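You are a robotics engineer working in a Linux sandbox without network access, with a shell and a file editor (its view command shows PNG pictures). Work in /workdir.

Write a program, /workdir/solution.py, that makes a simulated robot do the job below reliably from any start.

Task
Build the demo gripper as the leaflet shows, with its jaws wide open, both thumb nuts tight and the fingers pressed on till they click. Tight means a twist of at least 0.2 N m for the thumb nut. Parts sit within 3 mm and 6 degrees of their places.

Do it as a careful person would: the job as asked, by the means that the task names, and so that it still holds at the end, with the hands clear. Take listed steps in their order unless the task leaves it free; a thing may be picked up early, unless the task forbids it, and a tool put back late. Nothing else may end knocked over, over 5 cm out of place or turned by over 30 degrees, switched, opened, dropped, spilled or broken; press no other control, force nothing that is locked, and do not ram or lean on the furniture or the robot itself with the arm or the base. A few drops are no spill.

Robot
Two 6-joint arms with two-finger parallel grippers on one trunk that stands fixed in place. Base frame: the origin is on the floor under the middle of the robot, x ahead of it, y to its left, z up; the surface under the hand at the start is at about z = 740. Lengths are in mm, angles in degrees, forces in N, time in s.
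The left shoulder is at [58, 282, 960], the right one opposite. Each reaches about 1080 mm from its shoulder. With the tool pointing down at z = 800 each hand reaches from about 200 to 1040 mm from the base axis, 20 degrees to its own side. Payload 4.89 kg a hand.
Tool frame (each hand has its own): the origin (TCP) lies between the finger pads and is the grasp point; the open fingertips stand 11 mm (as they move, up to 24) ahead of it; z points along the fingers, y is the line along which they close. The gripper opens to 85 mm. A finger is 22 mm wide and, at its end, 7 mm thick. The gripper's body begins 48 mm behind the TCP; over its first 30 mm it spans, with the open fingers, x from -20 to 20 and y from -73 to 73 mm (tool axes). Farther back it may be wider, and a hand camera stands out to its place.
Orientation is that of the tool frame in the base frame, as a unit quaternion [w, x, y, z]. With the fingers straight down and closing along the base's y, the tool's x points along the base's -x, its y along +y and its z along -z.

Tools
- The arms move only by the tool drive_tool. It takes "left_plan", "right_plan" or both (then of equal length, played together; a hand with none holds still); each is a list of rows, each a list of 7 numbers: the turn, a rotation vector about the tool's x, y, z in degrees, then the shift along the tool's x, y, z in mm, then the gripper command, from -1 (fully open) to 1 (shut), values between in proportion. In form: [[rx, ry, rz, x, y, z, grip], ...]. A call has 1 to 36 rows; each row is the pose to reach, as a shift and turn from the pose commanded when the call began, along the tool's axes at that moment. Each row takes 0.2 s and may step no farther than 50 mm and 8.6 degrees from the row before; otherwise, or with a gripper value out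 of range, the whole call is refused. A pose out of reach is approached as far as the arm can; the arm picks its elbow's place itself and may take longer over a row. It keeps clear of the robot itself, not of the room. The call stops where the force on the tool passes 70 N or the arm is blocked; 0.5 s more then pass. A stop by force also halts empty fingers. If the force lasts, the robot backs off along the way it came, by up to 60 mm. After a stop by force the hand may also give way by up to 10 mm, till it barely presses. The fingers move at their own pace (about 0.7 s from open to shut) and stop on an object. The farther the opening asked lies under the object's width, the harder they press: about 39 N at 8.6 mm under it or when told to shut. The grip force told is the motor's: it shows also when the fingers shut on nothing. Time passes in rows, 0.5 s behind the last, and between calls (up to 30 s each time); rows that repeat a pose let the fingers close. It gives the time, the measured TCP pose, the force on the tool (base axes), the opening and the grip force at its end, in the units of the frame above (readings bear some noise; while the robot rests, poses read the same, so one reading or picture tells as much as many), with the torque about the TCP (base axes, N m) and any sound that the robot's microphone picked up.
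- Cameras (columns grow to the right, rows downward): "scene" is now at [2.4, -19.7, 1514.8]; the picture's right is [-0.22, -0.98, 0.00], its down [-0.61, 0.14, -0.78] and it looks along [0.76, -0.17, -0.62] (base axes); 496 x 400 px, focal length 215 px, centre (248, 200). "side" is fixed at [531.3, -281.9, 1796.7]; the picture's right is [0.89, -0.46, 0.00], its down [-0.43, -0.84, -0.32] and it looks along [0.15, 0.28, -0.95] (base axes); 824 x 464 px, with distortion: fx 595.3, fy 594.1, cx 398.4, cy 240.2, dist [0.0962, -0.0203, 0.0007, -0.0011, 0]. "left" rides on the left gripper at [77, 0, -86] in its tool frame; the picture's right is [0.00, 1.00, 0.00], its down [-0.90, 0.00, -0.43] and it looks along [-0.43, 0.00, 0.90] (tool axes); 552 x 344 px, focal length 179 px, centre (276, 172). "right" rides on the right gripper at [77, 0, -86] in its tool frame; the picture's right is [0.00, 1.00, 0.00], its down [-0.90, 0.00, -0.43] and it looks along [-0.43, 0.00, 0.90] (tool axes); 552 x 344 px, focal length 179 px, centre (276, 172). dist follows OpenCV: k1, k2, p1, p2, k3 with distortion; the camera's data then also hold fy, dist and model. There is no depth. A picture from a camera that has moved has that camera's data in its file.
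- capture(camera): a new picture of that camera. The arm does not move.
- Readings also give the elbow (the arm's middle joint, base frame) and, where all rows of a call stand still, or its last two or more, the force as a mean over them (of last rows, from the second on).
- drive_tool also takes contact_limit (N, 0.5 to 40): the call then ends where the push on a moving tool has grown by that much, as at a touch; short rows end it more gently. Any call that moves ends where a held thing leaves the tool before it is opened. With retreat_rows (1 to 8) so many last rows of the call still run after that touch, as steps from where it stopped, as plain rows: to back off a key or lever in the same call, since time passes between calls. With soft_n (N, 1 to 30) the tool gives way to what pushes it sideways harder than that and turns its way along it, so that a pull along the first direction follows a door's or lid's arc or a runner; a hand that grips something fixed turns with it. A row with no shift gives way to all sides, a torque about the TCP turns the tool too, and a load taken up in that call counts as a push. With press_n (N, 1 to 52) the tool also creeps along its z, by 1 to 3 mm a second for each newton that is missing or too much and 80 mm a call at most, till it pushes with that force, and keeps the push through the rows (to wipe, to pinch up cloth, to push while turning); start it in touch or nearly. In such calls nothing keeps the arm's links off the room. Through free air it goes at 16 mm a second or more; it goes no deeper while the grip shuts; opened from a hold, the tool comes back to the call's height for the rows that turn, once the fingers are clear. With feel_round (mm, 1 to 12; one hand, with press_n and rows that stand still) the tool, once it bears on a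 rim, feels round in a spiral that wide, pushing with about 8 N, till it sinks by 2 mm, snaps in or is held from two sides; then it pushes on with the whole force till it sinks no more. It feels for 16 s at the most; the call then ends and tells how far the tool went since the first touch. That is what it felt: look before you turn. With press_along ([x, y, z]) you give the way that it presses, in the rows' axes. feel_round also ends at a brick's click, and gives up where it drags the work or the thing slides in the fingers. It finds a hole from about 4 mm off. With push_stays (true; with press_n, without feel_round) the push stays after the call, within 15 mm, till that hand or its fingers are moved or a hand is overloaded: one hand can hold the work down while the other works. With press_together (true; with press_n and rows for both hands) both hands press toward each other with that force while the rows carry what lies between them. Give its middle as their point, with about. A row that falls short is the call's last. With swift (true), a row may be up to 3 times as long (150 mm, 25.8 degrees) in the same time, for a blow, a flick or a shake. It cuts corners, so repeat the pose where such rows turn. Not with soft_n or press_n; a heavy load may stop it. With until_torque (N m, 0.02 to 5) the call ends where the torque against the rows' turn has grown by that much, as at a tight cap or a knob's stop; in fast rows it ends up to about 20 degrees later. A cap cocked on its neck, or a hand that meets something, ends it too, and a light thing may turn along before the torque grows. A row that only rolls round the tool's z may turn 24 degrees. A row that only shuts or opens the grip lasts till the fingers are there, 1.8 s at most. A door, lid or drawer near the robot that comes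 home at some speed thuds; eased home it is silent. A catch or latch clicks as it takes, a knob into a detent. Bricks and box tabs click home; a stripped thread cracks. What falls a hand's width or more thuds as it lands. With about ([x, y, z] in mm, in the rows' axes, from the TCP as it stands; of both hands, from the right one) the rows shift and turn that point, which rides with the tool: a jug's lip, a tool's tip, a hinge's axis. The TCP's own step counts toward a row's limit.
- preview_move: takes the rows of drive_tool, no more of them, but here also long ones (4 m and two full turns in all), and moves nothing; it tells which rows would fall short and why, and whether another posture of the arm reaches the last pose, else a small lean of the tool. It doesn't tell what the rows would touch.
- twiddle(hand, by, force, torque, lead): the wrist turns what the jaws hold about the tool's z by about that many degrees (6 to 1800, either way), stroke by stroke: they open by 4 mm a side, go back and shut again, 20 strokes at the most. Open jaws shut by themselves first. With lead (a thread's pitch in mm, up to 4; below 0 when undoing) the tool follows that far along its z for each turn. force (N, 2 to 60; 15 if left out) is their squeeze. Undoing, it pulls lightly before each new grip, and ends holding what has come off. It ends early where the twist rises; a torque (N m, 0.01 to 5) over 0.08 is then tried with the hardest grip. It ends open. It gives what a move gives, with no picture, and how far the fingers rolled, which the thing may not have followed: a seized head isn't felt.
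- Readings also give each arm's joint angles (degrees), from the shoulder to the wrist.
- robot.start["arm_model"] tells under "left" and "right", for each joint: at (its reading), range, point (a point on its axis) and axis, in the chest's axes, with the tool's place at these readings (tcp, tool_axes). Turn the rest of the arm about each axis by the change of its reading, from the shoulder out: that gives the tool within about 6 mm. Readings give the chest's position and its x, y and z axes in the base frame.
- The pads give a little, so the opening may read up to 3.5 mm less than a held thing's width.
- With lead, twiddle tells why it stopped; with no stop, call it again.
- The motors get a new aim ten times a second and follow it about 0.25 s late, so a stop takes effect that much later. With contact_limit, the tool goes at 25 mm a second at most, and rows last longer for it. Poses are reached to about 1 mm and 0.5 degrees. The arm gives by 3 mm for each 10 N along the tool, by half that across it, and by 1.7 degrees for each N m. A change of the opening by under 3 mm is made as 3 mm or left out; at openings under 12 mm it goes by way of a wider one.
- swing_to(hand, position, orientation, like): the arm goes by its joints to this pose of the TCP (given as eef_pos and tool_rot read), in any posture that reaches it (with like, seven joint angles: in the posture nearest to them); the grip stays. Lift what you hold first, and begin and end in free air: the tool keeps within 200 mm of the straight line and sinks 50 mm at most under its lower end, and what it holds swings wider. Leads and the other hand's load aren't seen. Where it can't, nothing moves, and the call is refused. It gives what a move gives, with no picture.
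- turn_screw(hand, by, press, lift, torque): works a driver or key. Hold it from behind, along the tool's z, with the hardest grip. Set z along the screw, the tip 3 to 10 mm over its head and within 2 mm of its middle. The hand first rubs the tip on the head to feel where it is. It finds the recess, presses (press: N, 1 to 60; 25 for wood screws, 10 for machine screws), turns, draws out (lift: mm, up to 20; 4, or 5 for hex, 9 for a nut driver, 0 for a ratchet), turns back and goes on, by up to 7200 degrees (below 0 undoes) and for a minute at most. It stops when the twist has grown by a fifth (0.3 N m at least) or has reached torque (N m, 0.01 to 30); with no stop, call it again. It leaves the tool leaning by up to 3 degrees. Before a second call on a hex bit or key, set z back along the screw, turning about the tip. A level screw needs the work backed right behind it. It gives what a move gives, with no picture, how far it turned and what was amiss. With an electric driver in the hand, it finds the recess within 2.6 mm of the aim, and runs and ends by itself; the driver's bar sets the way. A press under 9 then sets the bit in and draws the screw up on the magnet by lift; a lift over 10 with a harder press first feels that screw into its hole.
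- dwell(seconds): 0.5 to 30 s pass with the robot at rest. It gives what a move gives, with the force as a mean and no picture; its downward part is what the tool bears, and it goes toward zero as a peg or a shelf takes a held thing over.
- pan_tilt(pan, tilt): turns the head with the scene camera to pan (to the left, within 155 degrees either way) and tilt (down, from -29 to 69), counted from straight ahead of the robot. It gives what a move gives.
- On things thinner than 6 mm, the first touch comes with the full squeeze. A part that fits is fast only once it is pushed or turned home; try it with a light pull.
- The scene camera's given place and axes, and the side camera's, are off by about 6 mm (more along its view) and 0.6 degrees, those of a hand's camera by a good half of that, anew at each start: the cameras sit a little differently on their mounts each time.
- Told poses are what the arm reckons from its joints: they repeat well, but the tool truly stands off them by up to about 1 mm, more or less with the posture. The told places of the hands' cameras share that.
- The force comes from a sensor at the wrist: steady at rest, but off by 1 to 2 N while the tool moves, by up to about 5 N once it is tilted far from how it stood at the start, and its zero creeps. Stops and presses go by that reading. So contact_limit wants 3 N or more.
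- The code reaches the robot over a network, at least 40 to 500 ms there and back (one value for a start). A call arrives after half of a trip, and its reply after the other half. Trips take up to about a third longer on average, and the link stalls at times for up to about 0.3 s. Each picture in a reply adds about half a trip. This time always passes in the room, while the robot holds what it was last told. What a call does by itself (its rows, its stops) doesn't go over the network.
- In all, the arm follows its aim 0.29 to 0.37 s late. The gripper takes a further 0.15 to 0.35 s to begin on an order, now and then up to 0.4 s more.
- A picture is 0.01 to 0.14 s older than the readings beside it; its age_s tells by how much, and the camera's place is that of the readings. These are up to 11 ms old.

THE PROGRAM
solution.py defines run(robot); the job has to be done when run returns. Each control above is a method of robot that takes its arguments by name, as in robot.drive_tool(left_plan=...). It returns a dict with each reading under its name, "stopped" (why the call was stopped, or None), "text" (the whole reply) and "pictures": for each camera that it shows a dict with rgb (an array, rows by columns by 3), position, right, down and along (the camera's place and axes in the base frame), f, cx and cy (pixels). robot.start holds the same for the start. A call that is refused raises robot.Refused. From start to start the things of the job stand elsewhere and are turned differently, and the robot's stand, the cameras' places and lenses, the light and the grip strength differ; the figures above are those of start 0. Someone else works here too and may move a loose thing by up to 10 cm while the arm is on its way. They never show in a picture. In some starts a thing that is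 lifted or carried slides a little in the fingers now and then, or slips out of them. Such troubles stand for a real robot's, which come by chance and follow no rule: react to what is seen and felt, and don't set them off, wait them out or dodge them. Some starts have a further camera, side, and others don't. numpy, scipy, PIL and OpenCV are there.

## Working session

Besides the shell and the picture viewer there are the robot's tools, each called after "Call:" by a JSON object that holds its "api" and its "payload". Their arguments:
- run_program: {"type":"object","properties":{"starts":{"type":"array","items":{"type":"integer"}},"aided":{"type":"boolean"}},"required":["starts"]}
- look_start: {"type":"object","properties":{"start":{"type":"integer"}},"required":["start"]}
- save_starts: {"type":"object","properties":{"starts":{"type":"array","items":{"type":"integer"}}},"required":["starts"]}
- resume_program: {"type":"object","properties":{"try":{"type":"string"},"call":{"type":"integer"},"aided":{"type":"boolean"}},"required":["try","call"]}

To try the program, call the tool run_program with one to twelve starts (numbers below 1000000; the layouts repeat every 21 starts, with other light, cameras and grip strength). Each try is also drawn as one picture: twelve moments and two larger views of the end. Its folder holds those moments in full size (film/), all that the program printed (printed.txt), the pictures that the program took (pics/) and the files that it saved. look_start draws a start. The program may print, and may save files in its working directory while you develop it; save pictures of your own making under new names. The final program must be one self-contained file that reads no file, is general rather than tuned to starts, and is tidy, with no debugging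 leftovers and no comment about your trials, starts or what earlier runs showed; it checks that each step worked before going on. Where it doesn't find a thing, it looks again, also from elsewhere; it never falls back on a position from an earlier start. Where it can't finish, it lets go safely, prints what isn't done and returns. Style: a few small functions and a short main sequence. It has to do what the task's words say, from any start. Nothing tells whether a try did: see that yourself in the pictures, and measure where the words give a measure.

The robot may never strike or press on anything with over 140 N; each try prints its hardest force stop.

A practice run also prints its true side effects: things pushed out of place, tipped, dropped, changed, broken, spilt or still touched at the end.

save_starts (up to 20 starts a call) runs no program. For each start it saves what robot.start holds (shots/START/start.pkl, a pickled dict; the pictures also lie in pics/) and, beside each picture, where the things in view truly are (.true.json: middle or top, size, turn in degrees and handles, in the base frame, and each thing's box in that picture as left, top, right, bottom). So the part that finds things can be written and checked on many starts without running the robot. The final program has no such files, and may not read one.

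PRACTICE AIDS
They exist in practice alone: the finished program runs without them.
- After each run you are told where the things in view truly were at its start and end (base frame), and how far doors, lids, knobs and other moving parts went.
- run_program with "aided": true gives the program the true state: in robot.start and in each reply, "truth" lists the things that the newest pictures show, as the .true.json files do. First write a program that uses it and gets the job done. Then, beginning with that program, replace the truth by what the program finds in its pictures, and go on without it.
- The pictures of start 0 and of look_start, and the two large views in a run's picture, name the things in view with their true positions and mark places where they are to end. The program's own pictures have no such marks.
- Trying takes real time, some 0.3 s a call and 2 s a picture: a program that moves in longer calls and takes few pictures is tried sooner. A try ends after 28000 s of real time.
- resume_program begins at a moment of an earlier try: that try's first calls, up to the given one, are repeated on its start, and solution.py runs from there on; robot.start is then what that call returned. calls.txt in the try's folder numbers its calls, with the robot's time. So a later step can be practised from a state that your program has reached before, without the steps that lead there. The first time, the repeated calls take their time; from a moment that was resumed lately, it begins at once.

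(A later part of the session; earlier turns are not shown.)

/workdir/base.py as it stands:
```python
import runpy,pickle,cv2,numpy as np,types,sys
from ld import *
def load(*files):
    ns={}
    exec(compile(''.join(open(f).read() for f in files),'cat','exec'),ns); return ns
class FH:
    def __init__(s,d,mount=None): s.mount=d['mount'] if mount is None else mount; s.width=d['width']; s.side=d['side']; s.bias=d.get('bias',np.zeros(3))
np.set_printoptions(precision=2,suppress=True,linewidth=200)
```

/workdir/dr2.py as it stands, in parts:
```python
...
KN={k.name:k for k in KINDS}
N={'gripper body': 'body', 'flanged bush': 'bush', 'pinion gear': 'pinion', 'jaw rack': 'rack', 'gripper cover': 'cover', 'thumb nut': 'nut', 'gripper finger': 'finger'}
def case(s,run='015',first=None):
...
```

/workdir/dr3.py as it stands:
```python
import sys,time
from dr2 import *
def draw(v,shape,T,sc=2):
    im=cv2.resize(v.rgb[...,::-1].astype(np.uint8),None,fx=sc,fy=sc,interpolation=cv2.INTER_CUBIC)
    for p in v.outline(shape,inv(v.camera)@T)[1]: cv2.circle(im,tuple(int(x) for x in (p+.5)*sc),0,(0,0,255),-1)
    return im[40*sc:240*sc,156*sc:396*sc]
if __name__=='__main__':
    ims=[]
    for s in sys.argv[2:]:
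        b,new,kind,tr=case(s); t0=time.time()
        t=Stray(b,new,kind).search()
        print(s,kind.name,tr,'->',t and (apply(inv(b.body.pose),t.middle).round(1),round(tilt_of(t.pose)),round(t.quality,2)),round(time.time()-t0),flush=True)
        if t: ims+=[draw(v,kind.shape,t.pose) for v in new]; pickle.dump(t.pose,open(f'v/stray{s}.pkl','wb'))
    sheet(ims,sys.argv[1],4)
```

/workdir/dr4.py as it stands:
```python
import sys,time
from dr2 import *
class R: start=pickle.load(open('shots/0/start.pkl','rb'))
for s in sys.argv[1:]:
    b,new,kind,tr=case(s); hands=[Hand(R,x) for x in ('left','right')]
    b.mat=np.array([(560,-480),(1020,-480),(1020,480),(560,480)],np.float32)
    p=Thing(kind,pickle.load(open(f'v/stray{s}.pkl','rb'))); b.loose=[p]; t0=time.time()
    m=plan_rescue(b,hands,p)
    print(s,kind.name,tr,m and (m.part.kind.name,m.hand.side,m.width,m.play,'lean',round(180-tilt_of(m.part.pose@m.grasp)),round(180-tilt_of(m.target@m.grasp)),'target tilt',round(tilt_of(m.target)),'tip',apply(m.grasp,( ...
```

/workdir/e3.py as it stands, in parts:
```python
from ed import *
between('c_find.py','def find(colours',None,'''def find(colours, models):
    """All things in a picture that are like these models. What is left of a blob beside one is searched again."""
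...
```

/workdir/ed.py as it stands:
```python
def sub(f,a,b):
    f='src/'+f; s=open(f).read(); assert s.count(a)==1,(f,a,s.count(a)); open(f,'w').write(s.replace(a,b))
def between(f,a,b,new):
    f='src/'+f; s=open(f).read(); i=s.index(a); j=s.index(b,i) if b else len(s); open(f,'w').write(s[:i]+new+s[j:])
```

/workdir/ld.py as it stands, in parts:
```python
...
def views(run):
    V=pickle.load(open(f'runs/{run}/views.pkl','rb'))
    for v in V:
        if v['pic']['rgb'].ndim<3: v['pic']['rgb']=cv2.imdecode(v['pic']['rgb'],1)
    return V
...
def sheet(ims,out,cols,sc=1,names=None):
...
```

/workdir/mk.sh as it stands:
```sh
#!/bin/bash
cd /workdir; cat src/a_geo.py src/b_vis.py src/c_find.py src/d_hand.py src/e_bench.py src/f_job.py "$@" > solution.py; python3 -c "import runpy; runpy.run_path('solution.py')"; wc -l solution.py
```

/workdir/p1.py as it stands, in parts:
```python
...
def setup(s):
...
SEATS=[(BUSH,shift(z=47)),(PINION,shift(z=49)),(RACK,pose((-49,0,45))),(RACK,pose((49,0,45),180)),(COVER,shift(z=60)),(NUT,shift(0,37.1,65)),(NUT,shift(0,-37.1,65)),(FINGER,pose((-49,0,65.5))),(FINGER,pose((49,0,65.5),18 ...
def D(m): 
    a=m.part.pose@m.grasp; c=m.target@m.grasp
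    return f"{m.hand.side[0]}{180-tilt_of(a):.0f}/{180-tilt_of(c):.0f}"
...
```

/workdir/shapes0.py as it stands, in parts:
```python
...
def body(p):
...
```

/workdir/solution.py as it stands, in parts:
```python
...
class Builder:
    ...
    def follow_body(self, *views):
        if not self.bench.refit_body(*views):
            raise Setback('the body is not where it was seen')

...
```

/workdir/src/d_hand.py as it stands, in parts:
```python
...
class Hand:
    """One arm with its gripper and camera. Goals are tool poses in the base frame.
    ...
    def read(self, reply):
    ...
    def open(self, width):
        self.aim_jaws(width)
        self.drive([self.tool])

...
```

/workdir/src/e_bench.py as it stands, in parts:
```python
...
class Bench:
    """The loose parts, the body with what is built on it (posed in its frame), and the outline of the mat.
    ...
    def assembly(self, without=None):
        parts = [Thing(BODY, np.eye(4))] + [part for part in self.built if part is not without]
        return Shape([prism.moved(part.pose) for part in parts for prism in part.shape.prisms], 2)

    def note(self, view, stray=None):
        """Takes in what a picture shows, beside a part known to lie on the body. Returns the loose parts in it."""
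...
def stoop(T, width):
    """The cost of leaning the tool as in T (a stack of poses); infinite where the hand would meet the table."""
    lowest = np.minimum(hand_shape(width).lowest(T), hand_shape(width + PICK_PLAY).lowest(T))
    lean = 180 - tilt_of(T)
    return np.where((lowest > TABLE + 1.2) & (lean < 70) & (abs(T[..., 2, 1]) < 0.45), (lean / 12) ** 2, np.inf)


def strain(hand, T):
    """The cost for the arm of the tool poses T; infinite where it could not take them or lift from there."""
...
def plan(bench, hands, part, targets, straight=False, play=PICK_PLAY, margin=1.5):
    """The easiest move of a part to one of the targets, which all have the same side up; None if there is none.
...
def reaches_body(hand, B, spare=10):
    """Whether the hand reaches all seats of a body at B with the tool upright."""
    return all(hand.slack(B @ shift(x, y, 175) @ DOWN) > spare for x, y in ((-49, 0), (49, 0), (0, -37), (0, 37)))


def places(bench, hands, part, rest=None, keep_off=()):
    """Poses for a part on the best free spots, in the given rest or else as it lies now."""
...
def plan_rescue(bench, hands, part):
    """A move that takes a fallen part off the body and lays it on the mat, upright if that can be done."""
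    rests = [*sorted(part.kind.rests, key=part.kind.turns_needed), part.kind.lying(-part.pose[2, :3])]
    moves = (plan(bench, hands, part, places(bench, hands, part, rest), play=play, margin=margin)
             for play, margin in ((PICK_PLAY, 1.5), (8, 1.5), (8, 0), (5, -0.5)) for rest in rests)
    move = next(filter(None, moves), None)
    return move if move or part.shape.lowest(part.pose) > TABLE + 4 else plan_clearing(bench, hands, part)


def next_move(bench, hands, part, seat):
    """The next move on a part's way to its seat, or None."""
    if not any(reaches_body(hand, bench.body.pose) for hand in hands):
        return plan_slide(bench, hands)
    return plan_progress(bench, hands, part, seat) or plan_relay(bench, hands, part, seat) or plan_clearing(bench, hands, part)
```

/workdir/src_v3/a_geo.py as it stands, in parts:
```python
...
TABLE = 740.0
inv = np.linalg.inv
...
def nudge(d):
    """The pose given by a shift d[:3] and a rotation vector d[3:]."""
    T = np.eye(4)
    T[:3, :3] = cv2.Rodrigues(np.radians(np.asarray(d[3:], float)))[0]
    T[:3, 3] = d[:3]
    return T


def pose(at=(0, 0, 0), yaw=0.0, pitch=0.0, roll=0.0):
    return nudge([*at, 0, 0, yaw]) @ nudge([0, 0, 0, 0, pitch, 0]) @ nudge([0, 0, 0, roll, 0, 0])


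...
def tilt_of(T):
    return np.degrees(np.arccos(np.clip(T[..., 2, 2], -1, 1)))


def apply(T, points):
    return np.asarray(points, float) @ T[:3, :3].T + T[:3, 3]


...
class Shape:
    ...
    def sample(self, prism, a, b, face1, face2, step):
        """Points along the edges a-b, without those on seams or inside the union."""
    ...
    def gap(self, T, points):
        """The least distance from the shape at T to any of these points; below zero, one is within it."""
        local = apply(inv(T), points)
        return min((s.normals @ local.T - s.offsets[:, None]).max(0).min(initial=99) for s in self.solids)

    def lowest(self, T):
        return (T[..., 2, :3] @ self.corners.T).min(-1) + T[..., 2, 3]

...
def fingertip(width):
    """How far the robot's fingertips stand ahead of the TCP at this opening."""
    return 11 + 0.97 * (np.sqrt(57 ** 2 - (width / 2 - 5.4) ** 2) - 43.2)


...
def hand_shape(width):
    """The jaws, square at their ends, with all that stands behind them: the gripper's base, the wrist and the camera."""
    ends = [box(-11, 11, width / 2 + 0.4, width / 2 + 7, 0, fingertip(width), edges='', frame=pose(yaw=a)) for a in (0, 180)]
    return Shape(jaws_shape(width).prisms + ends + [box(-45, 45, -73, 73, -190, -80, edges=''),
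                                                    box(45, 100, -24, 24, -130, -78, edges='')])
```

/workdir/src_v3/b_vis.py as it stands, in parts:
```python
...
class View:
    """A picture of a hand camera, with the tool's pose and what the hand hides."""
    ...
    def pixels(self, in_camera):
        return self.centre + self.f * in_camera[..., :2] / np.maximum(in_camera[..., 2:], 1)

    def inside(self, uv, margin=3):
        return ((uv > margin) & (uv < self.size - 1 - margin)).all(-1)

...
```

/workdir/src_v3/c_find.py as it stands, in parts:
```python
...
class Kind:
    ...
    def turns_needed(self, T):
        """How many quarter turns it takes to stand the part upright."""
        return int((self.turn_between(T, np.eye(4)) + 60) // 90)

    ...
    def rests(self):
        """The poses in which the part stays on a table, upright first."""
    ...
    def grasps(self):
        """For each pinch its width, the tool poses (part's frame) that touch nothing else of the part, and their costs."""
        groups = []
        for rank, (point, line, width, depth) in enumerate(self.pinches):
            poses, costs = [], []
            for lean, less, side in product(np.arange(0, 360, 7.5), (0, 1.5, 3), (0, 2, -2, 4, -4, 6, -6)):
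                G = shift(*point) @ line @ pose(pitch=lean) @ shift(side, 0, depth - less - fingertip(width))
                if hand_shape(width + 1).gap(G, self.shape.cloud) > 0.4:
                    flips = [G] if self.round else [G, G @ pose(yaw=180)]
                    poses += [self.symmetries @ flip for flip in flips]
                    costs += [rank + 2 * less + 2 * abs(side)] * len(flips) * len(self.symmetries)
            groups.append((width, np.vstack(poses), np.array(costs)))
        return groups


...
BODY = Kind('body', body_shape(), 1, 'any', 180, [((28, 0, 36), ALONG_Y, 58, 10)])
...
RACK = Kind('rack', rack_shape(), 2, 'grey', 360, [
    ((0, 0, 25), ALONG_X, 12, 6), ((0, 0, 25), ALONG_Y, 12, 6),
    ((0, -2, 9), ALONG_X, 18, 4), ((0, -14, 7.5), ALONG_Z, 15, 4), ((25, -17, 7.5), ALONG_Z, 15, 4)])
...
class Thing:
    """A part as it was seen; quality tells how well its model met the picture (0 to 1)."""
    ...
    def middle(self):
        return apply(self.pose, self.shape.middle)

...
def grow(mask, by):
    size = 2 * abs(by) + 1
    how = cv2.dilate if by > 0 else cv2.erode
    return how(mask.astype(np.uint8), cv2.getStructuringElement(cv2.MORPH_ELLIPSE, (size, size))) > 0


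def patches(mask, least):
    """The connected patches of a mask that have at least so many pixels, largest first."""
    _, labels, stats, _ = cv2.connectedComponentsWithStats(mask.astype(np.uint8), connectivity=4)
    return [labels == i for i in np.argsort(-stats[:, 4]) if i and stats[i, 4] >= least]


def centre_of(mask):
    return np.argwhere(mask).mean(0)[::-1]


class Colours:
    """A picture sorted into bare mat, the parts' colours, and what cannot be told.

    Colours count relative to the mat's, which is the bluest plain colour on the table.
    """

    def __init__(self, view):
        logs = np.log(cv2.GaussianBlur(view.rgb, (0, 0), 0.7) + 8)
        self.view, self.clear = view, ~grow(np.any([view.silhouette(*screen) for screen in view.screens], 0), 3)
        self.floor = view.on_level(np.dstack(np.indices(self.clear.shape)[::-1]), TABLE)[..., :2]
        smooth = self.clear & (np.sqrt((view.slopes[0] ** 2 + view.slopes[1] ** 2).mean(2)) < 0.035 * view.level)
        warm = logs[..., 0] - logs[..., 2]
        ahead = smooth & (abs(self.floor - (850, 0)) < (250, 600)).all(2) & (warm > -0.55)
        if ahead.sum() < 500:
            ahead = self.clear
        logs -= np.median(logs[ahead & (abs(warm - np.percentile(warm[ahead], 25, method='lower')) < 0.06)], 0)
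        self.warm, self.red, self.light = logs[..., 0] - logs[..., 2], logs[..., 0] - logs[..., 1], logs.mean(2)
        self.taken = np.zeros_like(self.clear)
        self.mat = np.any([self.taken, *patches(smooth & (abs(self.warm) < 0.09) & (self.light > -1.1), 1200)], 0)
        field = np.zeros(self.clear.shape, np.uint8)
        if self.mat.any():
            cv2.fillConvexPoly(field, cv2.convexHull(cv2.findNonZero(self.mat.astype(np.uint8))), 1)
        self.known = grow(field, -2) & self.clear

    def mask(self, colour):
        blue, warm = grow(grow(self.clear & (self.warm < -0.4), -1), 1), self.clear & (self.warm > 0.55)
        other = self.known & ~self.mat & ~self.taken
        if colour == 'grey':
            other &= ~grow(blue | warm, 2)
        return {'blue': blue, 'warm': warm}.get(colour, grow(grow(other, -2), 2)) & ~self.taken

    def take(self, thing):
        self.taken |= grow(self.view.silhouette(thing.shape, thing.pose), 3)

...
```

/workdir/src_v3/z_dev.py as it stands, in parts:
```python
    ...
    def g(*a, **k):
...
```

View /workdir/v/s.png

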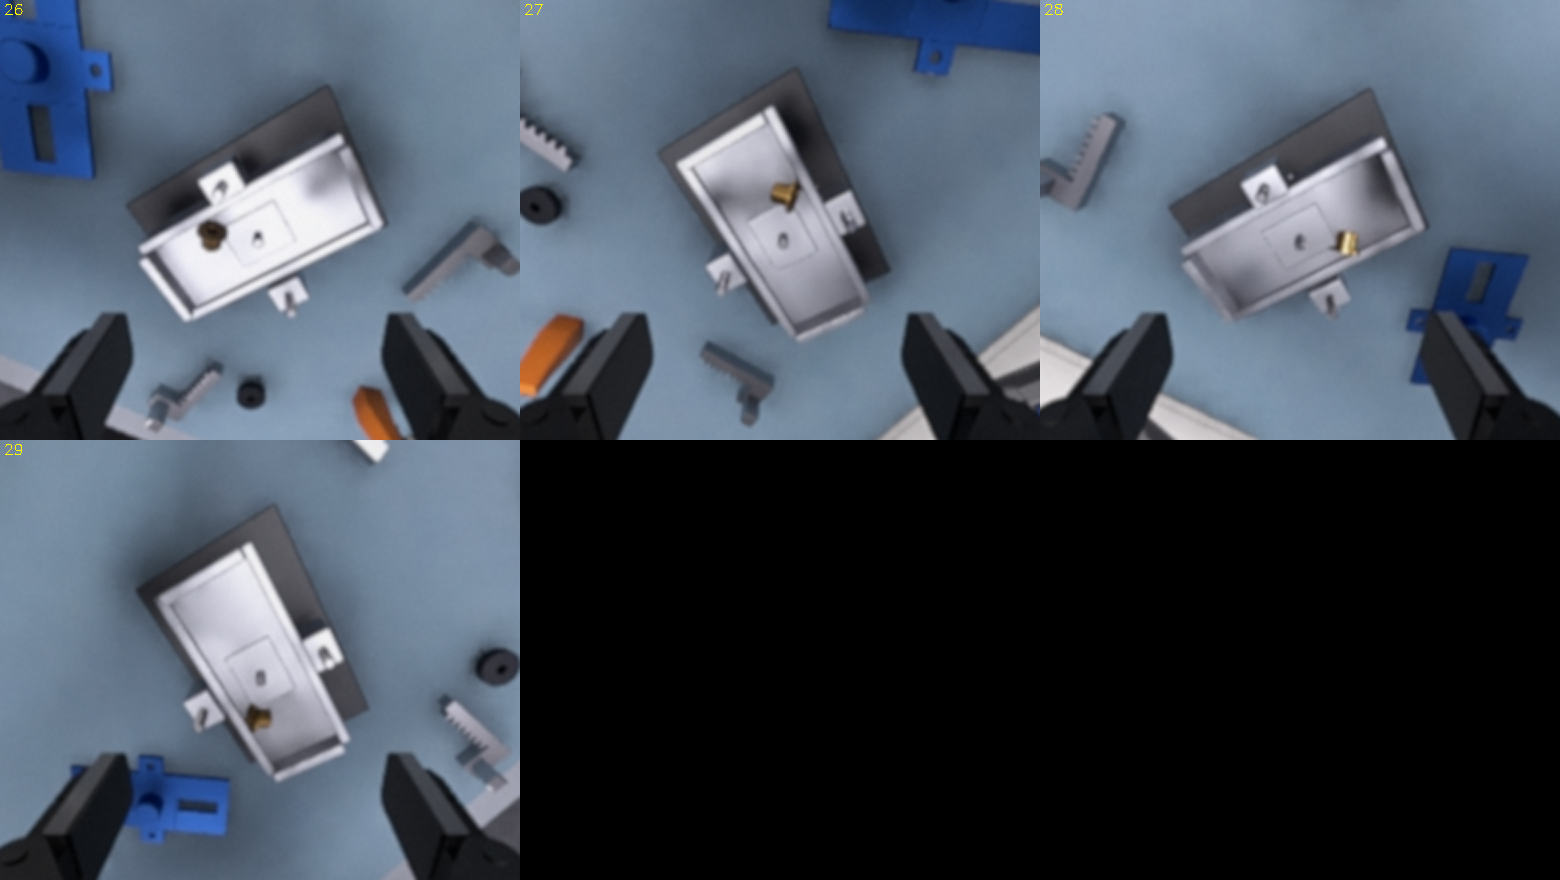

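```bash
cd /workdir && python3 dr3.py v/s.png 025:96:26 2>&1 | tail -2; cat > k6.py <<'EOF'
from dr2 import *
class R: start=pickle.load(open('shots/0/start.pkl','rb'))
s=sys.argv[1]; b,new,kind,tr=case(s); hands=[Hand(R,x) for x in ('left','right')]
p=Thing(kind,pickle.load(open(f'v/stray{s}.pkl','rb'))); cloud=b.body.cloud; B=inv(b.body.pose)
print((B@p.pose).round(2))
for h in hands:
  for w,G,c in kind.grasps:
    T=p.pose@G; ok=np.flatnonzero(np.isfinite(stoop(T,w)+strain(h,T)))
    gaps=[(min(hand_shape(x).gap(T[i],cloud) for x in (w,w+5)),c[i],180-tilt_of(T[i]),apply(B@T[i],(0,0,fingertip(w)))) for i in ok]
    print(h.side,w,len(ok),[(round(g[0],1),g[1],round(g[2]),g[3].round()) for g in sorted(gaps,key=lambda g:-g[0])[:3]])
EOF
python3 k6.py 025:96:26
```

```text
025:96:26 bush (array([ 23.88, -12.87,  51.  ]), 110, 105.0) -> (array([ 22.8, -13.3,  52.1]), 109, np.float64(0.51)) 23
[[  0.56   0.54   0.62  19.28]
 [ -0.12  -0.69   0.71 -17.33]
 [  0.82  -0.47  -0.33  53.92]
 [  0.     0.     0.     1.  ]]
left 12 4 [(np.float64(-3.1), np.float64(18.0), 58, array([ 24., -10.,  46.])), (np.float64(-3.1), np.float64(18.0), 58, array([ 24., -10.,  46.])), (np.float64(-3.5), np.float64(18.0), 57, array([ 25., -10.,  46.]))]
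left 18 1247 [(np.float64(-1.8), np.float64(19.0), 19, array([ 23., -13.,  49.])), (np.float64(-1.8), np.float64(19.0), 19, array([ 23., -13.,  49.])), (np.float64(-1.8), np.float64(19.0), 4, array([ 24., -12.,  50.]))]
right 12 3 [(np.float64(-3.1), np.float64(18.0), 58, array([ 24., -10.,  46.])), (np.float64(-3.5), np.float64(18.0), 57, array([ 25., -10.,  46.])), (np.float64(-4.5), np.float64(18.0), 58, array([ 26., -11.,  46.]))]
right 18 414 [(np.float64(-1.8), np.float64(19.0), 19, array([ 23., -13.,  49.])), (np.float64(-1.8), np.float64(19.0), 12, array([ 23., -13.,  49.])), (np.float64(-1.9), np.float64(16.0), 12, array([ 23., -13.,  48.]))]
```

```bash
cd /workdir && for r in runs/0*/; do if [ -f $r/log.txt ] && ! grep -q "_rnd" $r/solution.py; then grep -H "DROP" $r/log.txt | sed 's/runs\///; s/\/log.txt:/ /; s/  */ /g' | cut -c1-110; fi; done; echo; for r in runs/0*/; do if [ -f $r/log.txt ] && grep -q "_rnd" $r/solution.py; then n=$(grep -c "no nut was" $r/log.txt); grep -H "DROP nut" $r/log.txt | sed "s/runs\///; s/\/log.txt:/ /; s/  */ /g; s/$/ lost=$n/" | cut -c1-110; fi; done
```

```text
017_start75/ 1110.4 #387 DROP nut after 6.3 tool z 871 from body 4 lost=0
017_start76/ 957.6 #342 DROP nut after 4.7 tool z 863 from body 66 lost=0
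017_start78/ 863.0 #349 DROP nut after 6.4 tool z 864 from body 38 lost=5
017_start78/ 931.1 #368 DROP nut after 5.9 tool z 883 from body 155 lost=5
017_start79/ 599.9 #267 DROP nut after 3.3 tool z 865 from body 65 lost=7
017_start79/ 822.1 #343 DROP nut after 5.3 tool z 865 from body 40 lost=7
017_start80/ 598.3 #215 DROP nut after 5.1 tool z 865 from body 14 lost=0
017_start80/ 885.0 #317 DROP nut after 5.7 tool z 870 from body 24 lost=0
018_start81/ 734.9 #272 DROP nut after 3.7 tool z 808 from body 133 lost=0
018_start81/ 1233.6 #469 DROP nut after 6.1 tool z 867 from body 36 lost=0
018_start83/ 610.9 #241 DROP nut after 6.0 tool z 864 from body 41 lost=8
018_start86/ 653.1 #247 DROP nut after 5.2 tool z 869 from body 31 lost=0
018_start86/ 790.9 #291 DROP nut after 6.8 tool z 780 from body 154 lost=0
018_start86/ 963.4 #360 DROP nut after 2.0 tool z 815 from body 143 lost=0
018_start86/ 1424.6 #544 DROP nut after 4.5 tool z 869 from body 37 lost=0
021_start90/ 849.4 #321 DROP nut after 4.0 tool z 848 from body 263 lost=0
021_start92/ 771.2 #283 DROP nut after 4.7 tool z 864 from body 49 lost=0
021_start93/ 789.9 #274 DROP nut after 5.6 tool z 864 from body 22 lost=0
021_start94/ 1357.4 #497 DROP nut after 5.7 tool z 865 from body 41 lost=0
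021_start95/ 947.4 #309 DROP nut after 6.3 tool z 865 from body 39 lost=0
021_start97/ 871.5 #319 DROP nut after 4.4 tool z 865 from body 48 lost=0
021_start97/ 1483.2 #571 DROP nut after 5.5 tool z 867 from body 35 lost=0
025_start100/ 1438.6 #522 DROP nut after 4.1 tool z 784 from body 278 lost=0
025_start101/ 920.0 #332 DROP nut after 2.3 tool z 849 from body 99 lost=0
025_start101/ 1552.2 #590 DROP nut after 4.4 tool z 868 from body 49 lost=0
025_start103/ 903.5 #303 DROP nut after 8.1 tool z 864 from body 37 lost=8
025_start104/ 809.9 #300 DROP nut after 5.3 tool z 822 from body 153 lost=0
025_start104/ 1408.7 #581 DROP nut after 5.3 tool z 867 from body 30 lost=0
025_start105/ 805.1 #287 DROP nut after 5.9 tool z 865 from body 8 lost=0
025_start94/ 1178.4 #430 DROP nut after 5.8 tool z 866 from body 42 lost=0
025_start99/ 513.3 #206 DROP nut after 4.5 tool z 866 from body 40 lost=8
```

```bash
cd /workdir && for r in runs/0*/; do if [ -f $r/log.txt ] && ! grep -q "_rnd" $r/solution.py; then echo -n "$(basename $r): "; grep "^Setback" $r/printed.txt | sed 's/Setback: the //; s/ out of the .*//; s/ between the pads.*//; s/ where it was seen//' | cut -c1-28 | head -7 | tr '\n' ';'; echo; fi; done | grep -v ": $" | cut -c1-220; ls -d runs/0*/ | wc -l; for r in runs/0*/; do if [ -f $r/log.txt ] && ! grep -q "_rnd" $r/solution.py; then echo; fi; done | wc -l
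```

```text
011_start11: cover slipped;nut slipped;nut slipped;nut slipped;Setback: no nut was found;Setback: no nut was found;Setback: no nut was found;
012_start0: right hand fell short of its;body is not;left hand fell short of its ;Setback: no finger was found;Setback: no finger was found;
012_start1: right hand fell short of its;body is not;right hand fell short of its;body is not;body is not;
012_start11: body is not;body is not;left hand fell short of its ;left hand fell short of its ;left hand fell short of its ;left hand fell short of its ;left hand fell short of its ;
012_start8: left hand fell short of its ;left hand fell short of its ;body is not;body is not;body is not;body is not;
013_start43: rack slipped;nut is no longer;
013_start44: bush is not;bush is not;bush is not;bush is not;bush is not;
014_start48: nut slipped;body is not;finger slipped;finger slipped;
014_start51: bush is not;
014_start52: first finger does not go on;Setback: no finger was found;finger slipped;finger slipped;
014_start54: bush is no longer;
014_start55: pinion is not;
016_start69: rack is no longer;
020_start87: bush is not;
97
28
```

```bash
cd /workdir && for r in 011_start11 013_start43 014_start48 014_start52; do echo == $r; grep -B4 "SETBACK.*slipped" runs/$r/log.txt | grep -v "refit\|prefit\|mount \.\|set_down" | sed 's/  */ /g; s/{.*//' | cut -c1-170; done; ls runs | cut -d_ -f1 | uniq -c | tr '\n' ' '
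```

```text
== 011_start11
 209.9 #100 . drive l 
 211.5 #101 . drive l 
 214.3 #102 . drive l 
 214.3 #102 !! SETBACK the cover slipped out of the left hand
--
 279.3 #134 . drive l 
 280.9 #135 . drive l 
 283.0 #136 . drive l 
 283.0 #136 !! SETBACK the nut slipped out of the left hand
--
 730.0 #195 . drive l 
 731.8 #196 . drive l 
 733.4 #197 . drive l 
 733.4 #197 !! SETBACK the nut slipped out of the left hand
--
 822.4 #234 . drive l 
 824.1 #235 . drive l 
 828.7 #236 . drive l 
 828.7 #236 !! SETBACK the nut slipped out of the left hand
== 013_start43
 198.0 #89 look view28 r [825.1 -81.1 894.8] r[-156. -89.4 0.6] TRUE rack [733.0, -141.0, 750.0] y110.0 t129
 202.3 #91 look view29 r [825.1 -81.3 894.0] r[ -46.9 -173.7 -0. ] TRUE rack [733.0, -141.0, 750.0] y110.0 t129
 206.6 #93 look view30 r [825.1 -82.0 893.6] r[-89.4 156. 0. ] TRUE rack [733.0, -141.0, 750.0] y110.0 t129
 210.9 #95 look view31 r [825.3 -81.4 894.6] r[173.7 -47.2 0.1] TRUE rack [733.0, -141.0, 750.0] y110.0 t129
 210.9 #95 !! SETBACK the rack slipped out of the right hand
== 014_start48
 797.9 #339 look view86 r [716.9 -347.3 896.3] r[169.3 61.1 0.1] 
 802.7 #341 look view87 r [717.5 -348.0 895.4] r[ -76.6 -162.8 -0.3] 
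 807.5 #343 look view88 r [717.0 -348.2 896.3] r[ 60.4 -169.5 -0.1] 
 812.3 #345 look view89 r [717.1 -348.2 896.2] r[162.9 -76.2 -0. ] 
 812.3 #345 !! SETBACK the nut slipped out of the right hand
--
1325.2 #568 look view134 l [900.2 54.2 773.1] r[103.3 132.4 -13.6] 
1328.3 #569 . drive l 
1328.3 #569 !! SETBACK the finger slipped out of the left hand
--
1391.0 #593 look view143 l [788.6 49.6 767.1] r[ 35.7 135.9 -13.2] TRUE finger [785.0, 53.0, 751.0] y60.0 t93
1398.8 #594 . drive l 
1398.8 #594 !! SETBACK the finger slipped out of the left hand
== 014_start52
1624.0 #734 look view221 r [814.7 -40.3 896.1] r[-153.7 -93.7 0.4] TRUE finger [728.0, -231.0, 751.0] y-99.0 t93
1628.4 #736 look view222 r [814.4 -40.2 896.1] r[ 42.7 174.7 0.2] TRUE finger [728.0, -231.0, 751.0] y-99.0 t93
1632.8 #738 look view223 r [813.6 -40.9 895.7] r[ 93. -153.9 0.1] TRUE finger [728.0, -231.0, 751.0] y-99.0 t93
1637.1 #740 look view224 r [815.0 -41.1 896.4] r[174.9 -42.5 0.1] TRUE finger [728.0, -231.0, 751.0] y-99.0 t93
1637.1 #740 !! SETBACK the finger slipped out of the right hand
--
1796.8 #808 look view247 r [814.3 -41.1 918.6] r[153.5 93.5 -0.2] TRUE finger [812.0, -137.0, 753.0] y-54.0 t90
1801.2 #810 look view248 r [814.6 -40.1 918.9] r[ -42.7 -174.9 -0.1] TRUE finger [812.0, -137.0, 753.0] y-54.0 t90
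1805.5 #812 look view249 r [815.4 -40.2 918.9] r[ 93.3 -153.9 -0. ] TRUE finger [812.0, -137.0, 753.0] y-54.0 t90
1809.8 #814 look view250 r [814.8 -40.6 918.4] r[174.7 -42.8 -0. ] TRUE finger [812.0, -137.0, 753.0] y-54.0 t90
1809.8 #814 !! SETBACK the finger slipped out of the right hand
      1 003       1 004       1 005       1 006       1 007       1 008       1 009      12 010       1 011       4 012       4 013      12 014      12 015       6 016       6 017       8 018       1 019       1 020      10 021       1 022       1 023       1 024      10 025 
```

```bash
cd /workdir && cp -r src src_v4 && timeout 500 python3 f2.py 025_start106 016_start69 2>&1 | tail -25 > o1.txt & cd /workdir; sleep 5; cat > e4.py <<'EOF'
from ed import *
sub('c_find.py', "(0, 1.5, 3), (0, 2, -2", "np.arange(0, max(4, depth - 1), 1.5), (0, 2, -2")
sub('c_find.py', '''            other &= ~grow(blue | warm, 2)
''', '''            paper = [patch for patch in patches(other & (self.light > 0.2), 1500) if np.ptp(self.floor[patch], 0).max() > 250]
            other &= ~grow(np.any([blue, warm, *paper], 0), 2)
''')
EOF
python3 e4.py; cat > k7.py <<'EOF'
from dr2 import *
V=views('025_start106'); ims=[]
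for i in (99,101,105,106,114,119):
    d=V[i]; v=View(d['pic'],FH(d)); b=Bench(); b.built=[Thing(KN[n],T) for n,T in d['built']]; b.body=Thing(BODY,d['body'],1,b.assembly()); b.shaken={RACK}
    print(i,[(t.kind.name,t.middle.round(),round(t.quality,2)) for t in b.note(v)])
    c=Colours(v); c.take(b.body); im=bgr(d).copy(); m=c.mask('grey'); im[m]=im[m]//2+np.uint8((0,0,120)); ims.append(im)
sheet(ims,'v/s.png',3)
EOF
python3 k7.py; python3 dr4.py 025:96:26; wait; tail -3 o1.txt
```

```text
99 [('finger', array([639.,   9., 771.]), np.float64(0.6)), ('nut', array([ 817., -198.,  748.]), np.float64(0.56)), ('nut', array([977., -39., 748.]), np.float64(0.26))]
101 [('finger', array([ 893., -238.,  771.]), np.float64(0.5)), ('rack', array([995., -56., 756.]), np.float64(0.6)), ('nut', array([ 818., -199.,  748.]), np.float64(0.67)), ('rack', array([1073.,   34.,  774.]), np.float64(0.36)), ('rack', array([1054., -155.,  750.]), np.float64(0.38))]
105 [('cover', array([985., 267., 750.]), np.float64(0.77)), ('rack', array([1060.,   29.,  750.]), np.float64(0.38)), ('rack', array([995., -57., 756.]), np.float64(0.46)), ('nut', array([ 819., -198.,  748.]), np.float64(0.61))]
106 [('rack', array([1002.,  -50.,  750.]), np.float64(0.3))]
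114 [('finger', array([ 893., -238.,  771.]), np.float64(0.49)), ('rack', array([995., -56., 756.]), np.float64(0.58)), ('nut', array([ 818., -199.,  748.]), np.float64(0.79)), ('rack', array([1072.,   34.,  774.]), np.float64(0.34)), ('rack', array([1087., -151.,  756.]), np.float64(0.37))]
119 [('rack', array([1017.,  -46.,  748.]), np.float64(0.3))]
025:96:26 bush (array([ 23.88, -12.87,  51.  ]), 110, 105.0) None 15
025_start106 617 nut  0.27 err 227
016_start69 2 bush  0.31 err 251
1121 57
```

View /workdir/v/s.png

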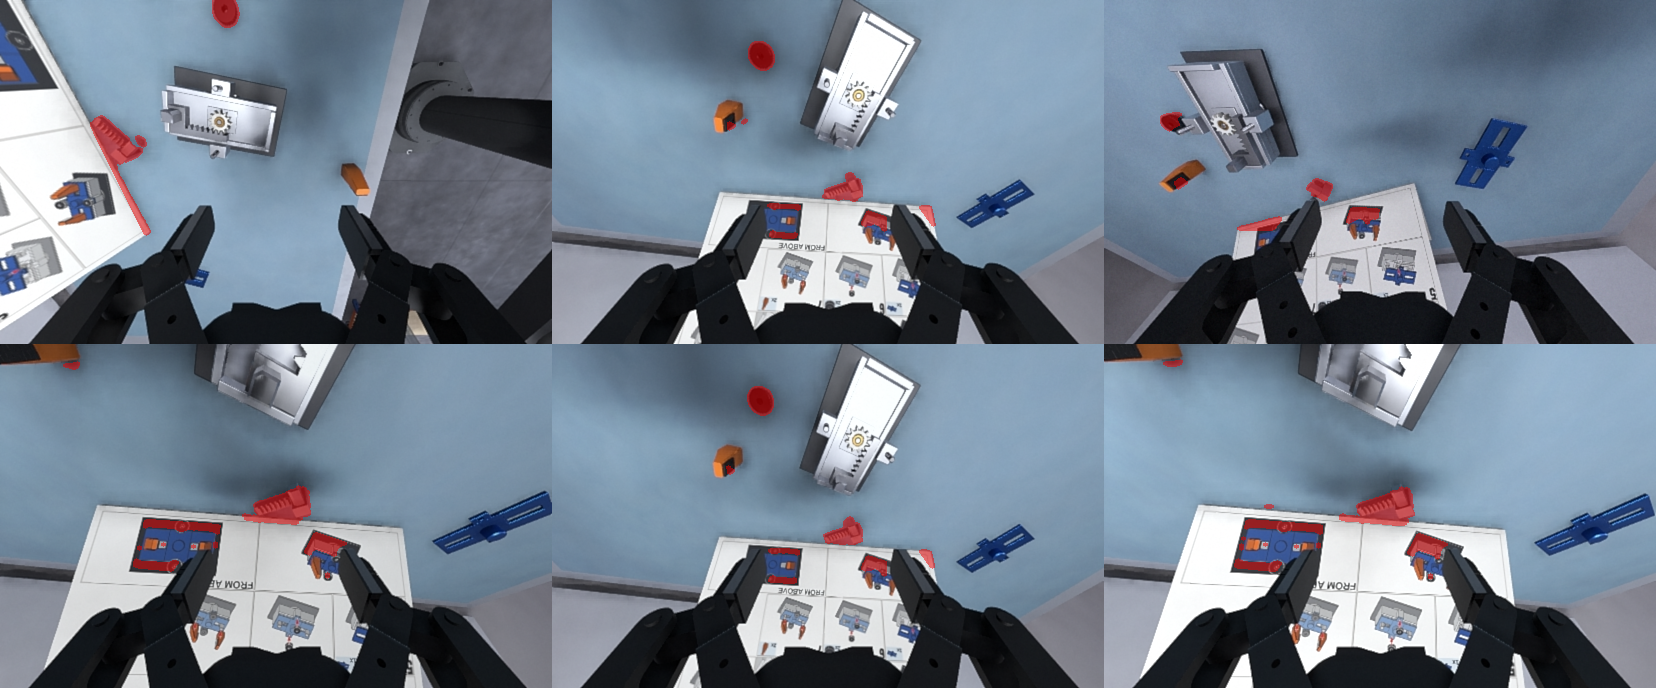

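```bash
cd /workdir && cat > e4.py <<'EOF'
from ed import *
sub('c_find.py', '''            paper = [patch for patch in patches(other & (self.light > 0.2), 1500) if np.ptp(self.floor[patch], 0).max() > 250]
            other &= ~grow(np.any([blue, warm, *paper], 0), 2)
''', '''            other &= ~grow(blue | warm, 2) & ~self.paper
''')
sub('c_find.py', '''        field = np.zeros(self.clear.shape, np.uint8)
        if self.mat.any():
            cv2.fillConvexPoly(field, cv2.convexHull(cv2.findNonZero(self.mat.astype(np.uint8))), 1)
        self.known = grow(field, -2) & self.clear
''', '''        self.known = grow(hull_of(self.mat), -2) & self.clear
        bright = patches(grow(grow(self.known & ~self.mat & (self.light > 0.2), 2), -5), 1000)
        wide = [hull_of(patch) for patch in bright if np.ptp(self.floor[patch], 0).max() > 250]
        self.paper = grow(np.any([self.taken, *wide], 0), 4)
''')
sub('c_find.py', '''def centre_of(mask):''', '''def hull_of(mask):
    hull = np.zeros(mask.shape, np.uint8)
    if mask.any():
        cv2.fillConvexPoly(hull, cv2.convexHull(cv2.findNonZero(mask.astype(np.uint8))), 1)
    return hull > 0


def centre_of(mask):''')
sub('c_find.py', "A picture sorted into bare mat, the parts' colours, and", "A picture sorted into bare mat, the leaflet's paper, the parts' colours, and")
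EOF
python3 e4.py; python3 k7.py; python3 k6.py 025:96:26 | tail -4
```

```text
99 [('finger', array([639.,   9., 771.]), np.float64(0.6)), ('nut', array([ 817., -198.,  748.]), np.float64(0.56)), ('nut', array([977., -39., 748.]), np.float64(0.26))]
101 [('finger', array([ 893., -238.,  771.]), np.float64(0.5)), ('nut', array([ 818., -199.,  748.]), np.float64(0.67))]
105 [('cover', array([985., 267., 750.]), np.float64(0.77)), ('rack', array([995., -57., 756.]), np.float64(0.46)), ('nut', array([ 819., -198.,  748.]), np.float64(0.61))]
106 []
114 [('finger', array([ 893., -238.,  771.]), np.float64(0.49)), ('nut', array([ 818., -199.,  748.]), np.float64(0.79))]
119 [('rack', array([995., -56., 756.]), np.float64(0.57))]
left 12 4 [(np.float64(-3.1), np.float64(18.0), 58, array([ 24., -10.,  46.])), (np.float64(-3.1), np.float64(18.0), 58, array([ 24., -10.,  46.])), (np.float64(-3.5), np.float64(18.0), 57, array([ 25., -10.,  46.]))]
left 18 1664 [(np.float64(-1.5), np.float64(22.0), 19, array([ 23., -13.,  50.])), (np.float64(-1.5), np.float64(22.0), 19, array([ 23., -13.,  50.])), (np.float64(-1.6), np.float64(22.0), 12, array([ 24., -12.,  51.]))]
right 12 3 [(np.float64(-3.1), np.float64(18.0), 58, array([ 24., -10.,  46.])), (np.float64(-3.5), np.float64(18.0), 57, array([ 25., -10.,  46.])), (np.float64(-4.5), np.float64(18.0), 58, array([ 26., -11.,  46.]))]
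right 18 553 [(np.float64(-1.5), np.float64(22.0), 19, array([ 23., -13.,  50.])), (np.float64(-1.6), np.float64(22.0), 12, array([ 24., -12.,  51.])), (np.float64(-1.6), np.float64(22.0), 27, array([ 23., -13.,  50.]))]
```

View /workdir/v/s.png

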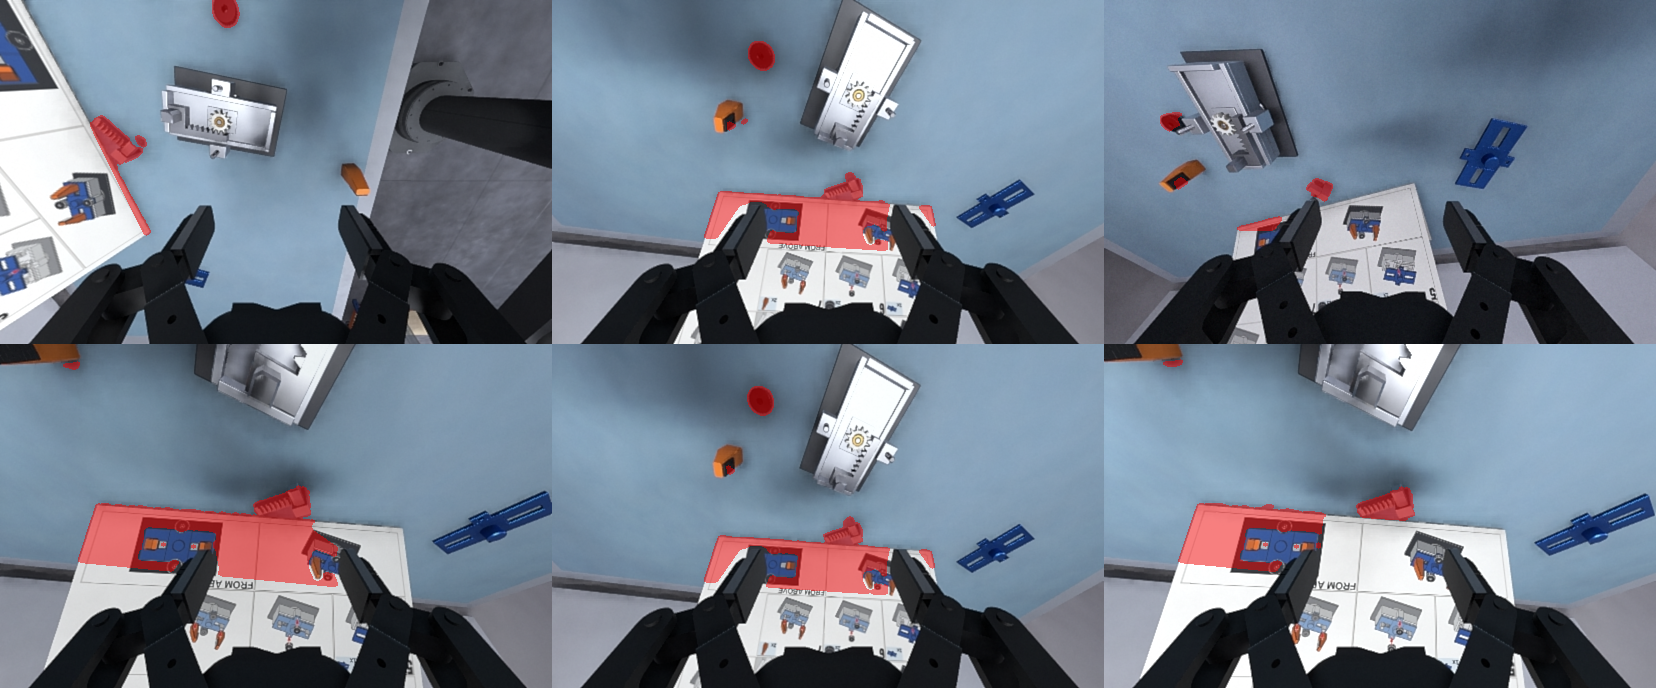

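```bash
cd /workdir && cat > e4.py <<'EOF'
from ed import *
between('c_find.py', "        bright = patches(grow(grow(self.known", "\n    def mask", '''        bright = patches(grow(grow(self.clear & ~self.mat & (self.light > 0.2), 2), -4), 1000)
        wide = [hull_of(patch & self.known) for patch in bright if np.ptp(self.floor[patch], 0).max() > 250]
        self.paper = grow(np.any([self.taken, *wide], 0), 4)
''')
EOF
python3 e4.py; python3 k7.py; cat > k8.py <<'EOF'
from dr2 import *
import random
random.seed(1); ims=[]; n=0
for f in random.sample(sorted(glob.glob('runs/01[4-8]*/views.pkl')+glob.glob('runs/02[15]*/views.pkl')),40):
    V=views(f[5:-10])
    for i in random.sample(range(len(V)),25)+list(range(6)):
        d=V[i]
        if not d['truth']: continue
        v=View(d['pic'],FH(d)); c=Colours(v); n+=1
        for t in d['truth']:
            if N.get(t['name']) in('bush','rack','pinion','nut') and t['centre'][2]<770 and t['centre'][2]>700:
                uv=v.pixels(apply(inv(v.camera),t['centre']))
                if v.inside(uv) and c.paper[int(uv[1]),int(uv[0])] and c.known[int(uv[1]),int(uv[0])]:
                    print(f[5:-10],i,t['name'],t['centre']); im=bgr(d).copy(); im[c.paper]=im[c.paper]//2+np.uint8((0,0,120)); ims.append(im)
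print(n)
if ims: sheet(ims[:9],'v/s2.png',3)
EOF
python3 k8.py | tail -20
```

```text
99 [('finger', array([639.,   9., 771.]), np.float64(0.6)), ('nut', array([ 817., -198.,  748.]), np.float64(0.56)), ('nut', array([977., -39., 748.]), np.float64(0.26))]
101 [('finger', array([ 893., -238.,  771.]), np.float64(0.5)), ('rack', array([995., -55., 756.]), np.float64(0.61)), ('nut', array([ 818., -199.,  748.]), np.float64(0.67))]
105 [('cover', array([985., 267., 750.]), np.float64(0.77)), ('rack', array([995., -57., 756.]), np.float64(0.46)), ('nut', array([ 819., -198.,  748.]), np.float64(0.61))]
106 [('rack', array([994., -56., 756.]), np.float64(0.6))]
114 [('finger', array([ 893., -238.,  771.]), np.float64(0.49)), ('rack', array([995., -56., 756.]), np.float64(0.59)), ('nut', array([ 818., -199.,  748.]), np.float64(0.79))]
119 [('rack', array([995., -56., 756.]), np.float64(0.58))]
1240
```

```bash
cd /workdir && python3 - <<'EOF'
from ed import *
sub('e_bench.py', "(8, 0), (5, -0.5))", "(8, 0), (5, -0.5), (4, -2))")
EOF
python3 dr4.py 025:96:26; (timeout 400 python3 p1.py > o1.txt 2>&1 &); timeout 400 python3 p5.py 0 2 4 7 > o2.txt 2>&1; sleep 100; grep -c . o1.txt o2.txt; grep NONE o1.txt o2.txt; cut -c1-200 o2.txt; tail -3 o1.txt; ./mk.sh src/z_dev.py
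```

```text
025:96:26 bush (array([ 23.88, -12.87,  51.  ]), 110, 105.0) ('bush', 'left', 18, 4, 'lean', 4, 3, 'target tilt', 108, 'tip', array([-5. ,  2.9,  2.6])) 13
o1.txt:21
o2.txt:11
o2.txt:rack 90 [-0.4 -0.9  0. ] coverw22:l7/7>0 NONE (19s) | w15:l46/68>90 w12:l52/38>0 F (10s) | bodyw58:r0/0>0 fingerw22:l22/22>0 nutw25:l0/0>0 bodyw58:r0/0>0 fingerw22:l0/0>0 NONE (60s)
bush 180 [-0.  0. -1.] w18:l22/50>108 tip r5.0 z4.7 w18:l18/40>50 tip r1.5 z1.0 F (3s) | w18:l38/35>108 tip r0.9 z2.2 w18:l25/33>50 tip r3.0 z0.6 F (3s) | w18:r38/35>108 tip r0.9 z2.2 w18:l25/32>50 ti
bush 108 [-0.7 -0.7 -0.3] nutw25:l0/0>0 w18:l25/33>50 tip r3.0 z0.6 F (6s) | w18:l25/33>50 tip r3.0 z0.6 F (1s) | w18:l25/33>50 tip r3.0 z0.6 F (1s)
rack 129 [ 0.   0.8 -0.6] w18:l24/15>90 w12:l45/45>0 F (3s) | w18:l24/15>90 w12:l38/52>0 F (1s) | w18:l24/15>90 w12:l45/45>0 F (1s)
rack 90 [0. 1. 0.] w12:l45/45>0 F (1s) | w12:l22/68>0 F (1s)
rack 90 [-0.4 -0.9  0. ] coverw22:l7/7>0 NONE (19s) | w15:l46/68>90 w12:l52/38>0 F (10s) | bodyw58:r0/0>0 fingerw22:l22/22>0 nutw25:l0/0>0 bodyw58:r0/0>0 fingerw22:l0/0>0 NONE (60s)
rack 90 [1. 0. 0.] w12:r22/68>0 F (0s) | w12:l22/68>0 F (0s) | w12:l52/38>0 F (0s)
cover 180 [-0.  0. -1.] w58:l15/15>180 w58:l52/60>68 F (6s) | w58:l8/8>180 w58:r45/68>68 F (3s)
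finger 93 [ 0.  -1.  -0.1] w22:l33/60>0 F (0s) | w22:l41/52>0 F (0s)
finger 93 [ 0.   1.  -0.1] w22:r33/60>0 F (0s) | w22:r41/52>0 F (1s)
finger 85 [-1.   0.   0.1] w22:r25/60>0 F (1s) | w22:r25/60>0 F (1s)
finger 109 [ 0.9  0.  -0.3] w22:l4/4>109 w22:l41/68>0 F (6s)
18 l l rack:r30/30:288 l l cover:l15/15:257 l r l r r 5.3
19 l l l rack:l15/15:177 l cover:l7/7:120 l nut:r8/8:141 r r r r 7.0
20 body:l0/0:41 bush:l30/30:302 l l l l l nut:r8/8:310 l r finger:r30/30:268 l finger:r15/15:330 l 7.4
1764 solution.py
```

```bash
cd /workdir && cat > k9.py <<'EOF'
from p1 import *
import re,collections
C=collections.defaultdict(set)
for f in sorted(glob.glob('runs/0[12]*/log.txt')):
    for m in re.finditer(r'-> Move\(\w+ <rack \[([^\]]*)\] r\[([^\]]*)\]',open(f).read()):
        T=nudge([*map(float,m[1].split()),*map(float,m[2].split())])
        if RACK.shape.lowest(T)<742: C[tuple((T[2,:3].round(1)+0).tolist())].add(f[5:-8])
for k,v in C.items(): print(k,len(v),sorted(v)[:4])
rest=[r for r in RACK.rests if r[2,1]<-.8][0]
rng=np.random.default_rng(0)
for trial in range(8):
    b,hands=setup(2); b.loose=[]
    p=Thing(RACK,pose((rng.uniform(650,900),rng.choice([-1,1])*rng.uniform(170,300),TABLE),rng.uniform(0,360))@rest); b.loose=[p]; out=[]; t0=time.time()
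    for i in range(5):
        m=next_move(b,hands,p,SEATS[2][1])
        if not m: out.append('NONE'); break
        if m.final: out.append('F'); break
        out.append(f"{m.part.kind.name} w{m.width}:{D(m)}>{m.target[2,:3].round(1)}"); m.part.pose=m.target
    print(out,round(time.time()-t0),flush=True)
EOF
python3 k9.py
```

```text
(0.0, 0.0, 1.0) 63 ['011_start11', '012_start0', '012_start1', '012_start11']
(0.0, 0.8, -0.6) 1 ['013_start43']
(0.0, 1.0, 0.0) 1 ['013_start43']
(-0.4, -0.9, 0.0) 3 ['017_start75', '021_start94', '025_start102']
(1.0, 0.0, 0.0) 4 ['017_start75', '018_start81', '021_start94', '025_start102']
(-0.1, 0.1, 1.0) 1 ['018_start86']
(-0.4, -0.9, 0.2) 1 ['021_start94']
['NONE'] 6
['rack w15:r46/68>[1. 0. 0.]', 'rack w12:r22/68>[0. 0. 1.]', 'F'] 5
['NONE'] 5
['rack w15:l53/60>[1. 0. 0.]', 'rack w12:l60/30>[0. 0. 1.]', 'F'] 7
['rack w15:l46/68>[1. 0. 0.]', 'rack w12:r22/68>[0. 0. 1.]', 'F'] 5
['body w58:r0/0>[0. 0. 1.]', 'body w58:r0/0>[0. 0. 1.]', 'body w58:r7/7>[0. 0. 1.]', 'NONE'] 28
['rack w15:r46/68>[1. 0. 0.]', 'rack w12:r52/38>[0. 0. 1.]', 'F'] 7
['NONE'] 5
```

```bash
cd /workdir && cat > k10.py <<'EOF'
from p1 import *
rest=[r for r in RACK.rests if r[2,1]<-.8][0]
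rng=np.random.default_rng(0)
print([(round(tilt_of(r)),r[2,:3].round(2),RACK.turns_needed(r)) for r in RACK.rests])
for trial in range(3):
    b,hands=setup(2); b.loose=[]
    p=Thing(RACK,pose((rng.uniform(650,900),rng.choice([-1,1])*rng.uniform(170,300),TABLE),rng.uniform(0,360))@rest); b.loose=[p]; out=[]; t0=time.time()
    print(p.pose[:3,3],b.body.pose[:3,3],[reaches_body(h,b.body.pose) for h in hands])
    for r in RACK.rests[1:]:
        tg=places(b,hands,p,r); m=plan(b,hands,p,tg); print(' rest',r[2,:3].round(1),m and D(m),end=' ')
        for h in hands:
            for w,G,c in RACK.grasps:
                ok=np.isfinite(stoop(p.pose@G,w)+stoop(tg[0]@G,w)); ok2=ok&np.isfinite(strain(h,p.pose@G))
                if ok.sum(): print(h.side[0],w,ok.sum(),ok2.sum(),sum(np.isfinite(strain(h,tg@g)).any() for g in G[ok2][:50]),end=' | ')
        print()
EOF
python3 k10.py
```

```text
[(0, array([0., 0., 1.]), 0), (129, array([ 0.  ,  0.78, -0.63]), 2), (90, array([0., 1., 0.]), 1), (90, array([-0.39, -0.92,  0.  ]), 1), (90, array([1., 0., 0.]), 1)]
[809.24 175.33 751.64] [ 832. -114.  740.] [False, True]
 rest [ 0.   0.8 -0.6] None 
 rest [0. 1. 0.] None 
 rest [-0.4 -0.9  0. ] l1/1 l 12 8 0 0 | l 15 502 134 50 | l 15 658 188 50 | r 12 8 0 0 | r 15 502 46 46 | r 15 658 84 50 | 
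 rest [1. 0. 0.] None l 15 9 0 0 | l 15 67 0 0 | r 15 9 0 0 | r 15 67 0 0 | 
[ 853.32 -288.66  751.64] [ 832. -114.  740.] [False, True]
 rest [ 0.   0.8 -0.6] None 
 rest [0. 1. 0.] None 
 rest [-0.4 -0.9  0. ] r1/1 l 12 8 0 0 | l 15 502 0 0 | l 15 658 0 0 | r 12 8 8 8 | r 15 502 189 50 | r 15 658 213 50 | 
 rest [1. 0. 0.] r46/68 l 15 9 0 0 | l 15 67 0 0 | r 15 9 6 6 | r 15 67 24 24 | 
[832.37 291.56 751.64] [ 832. -114.  740.] [False, True]
 rest [ 0.   0.8 -0.6] None 
 rest [0. 1. 0.] None 
 rest [-0.4 -0.9  0. ] l1/1 l 12 8 4 4 | l 15 502 406 50 | l 15 658 553 50 | r 12 8 0 0 | r 15 502 0 0 | r 15 658 0 0 | 
 rest [1. 0. 0.] None l 15 9 0 0 | l 15 67 0 0 | r 15 9 0 0 | r 15 67 0 0 | 
```

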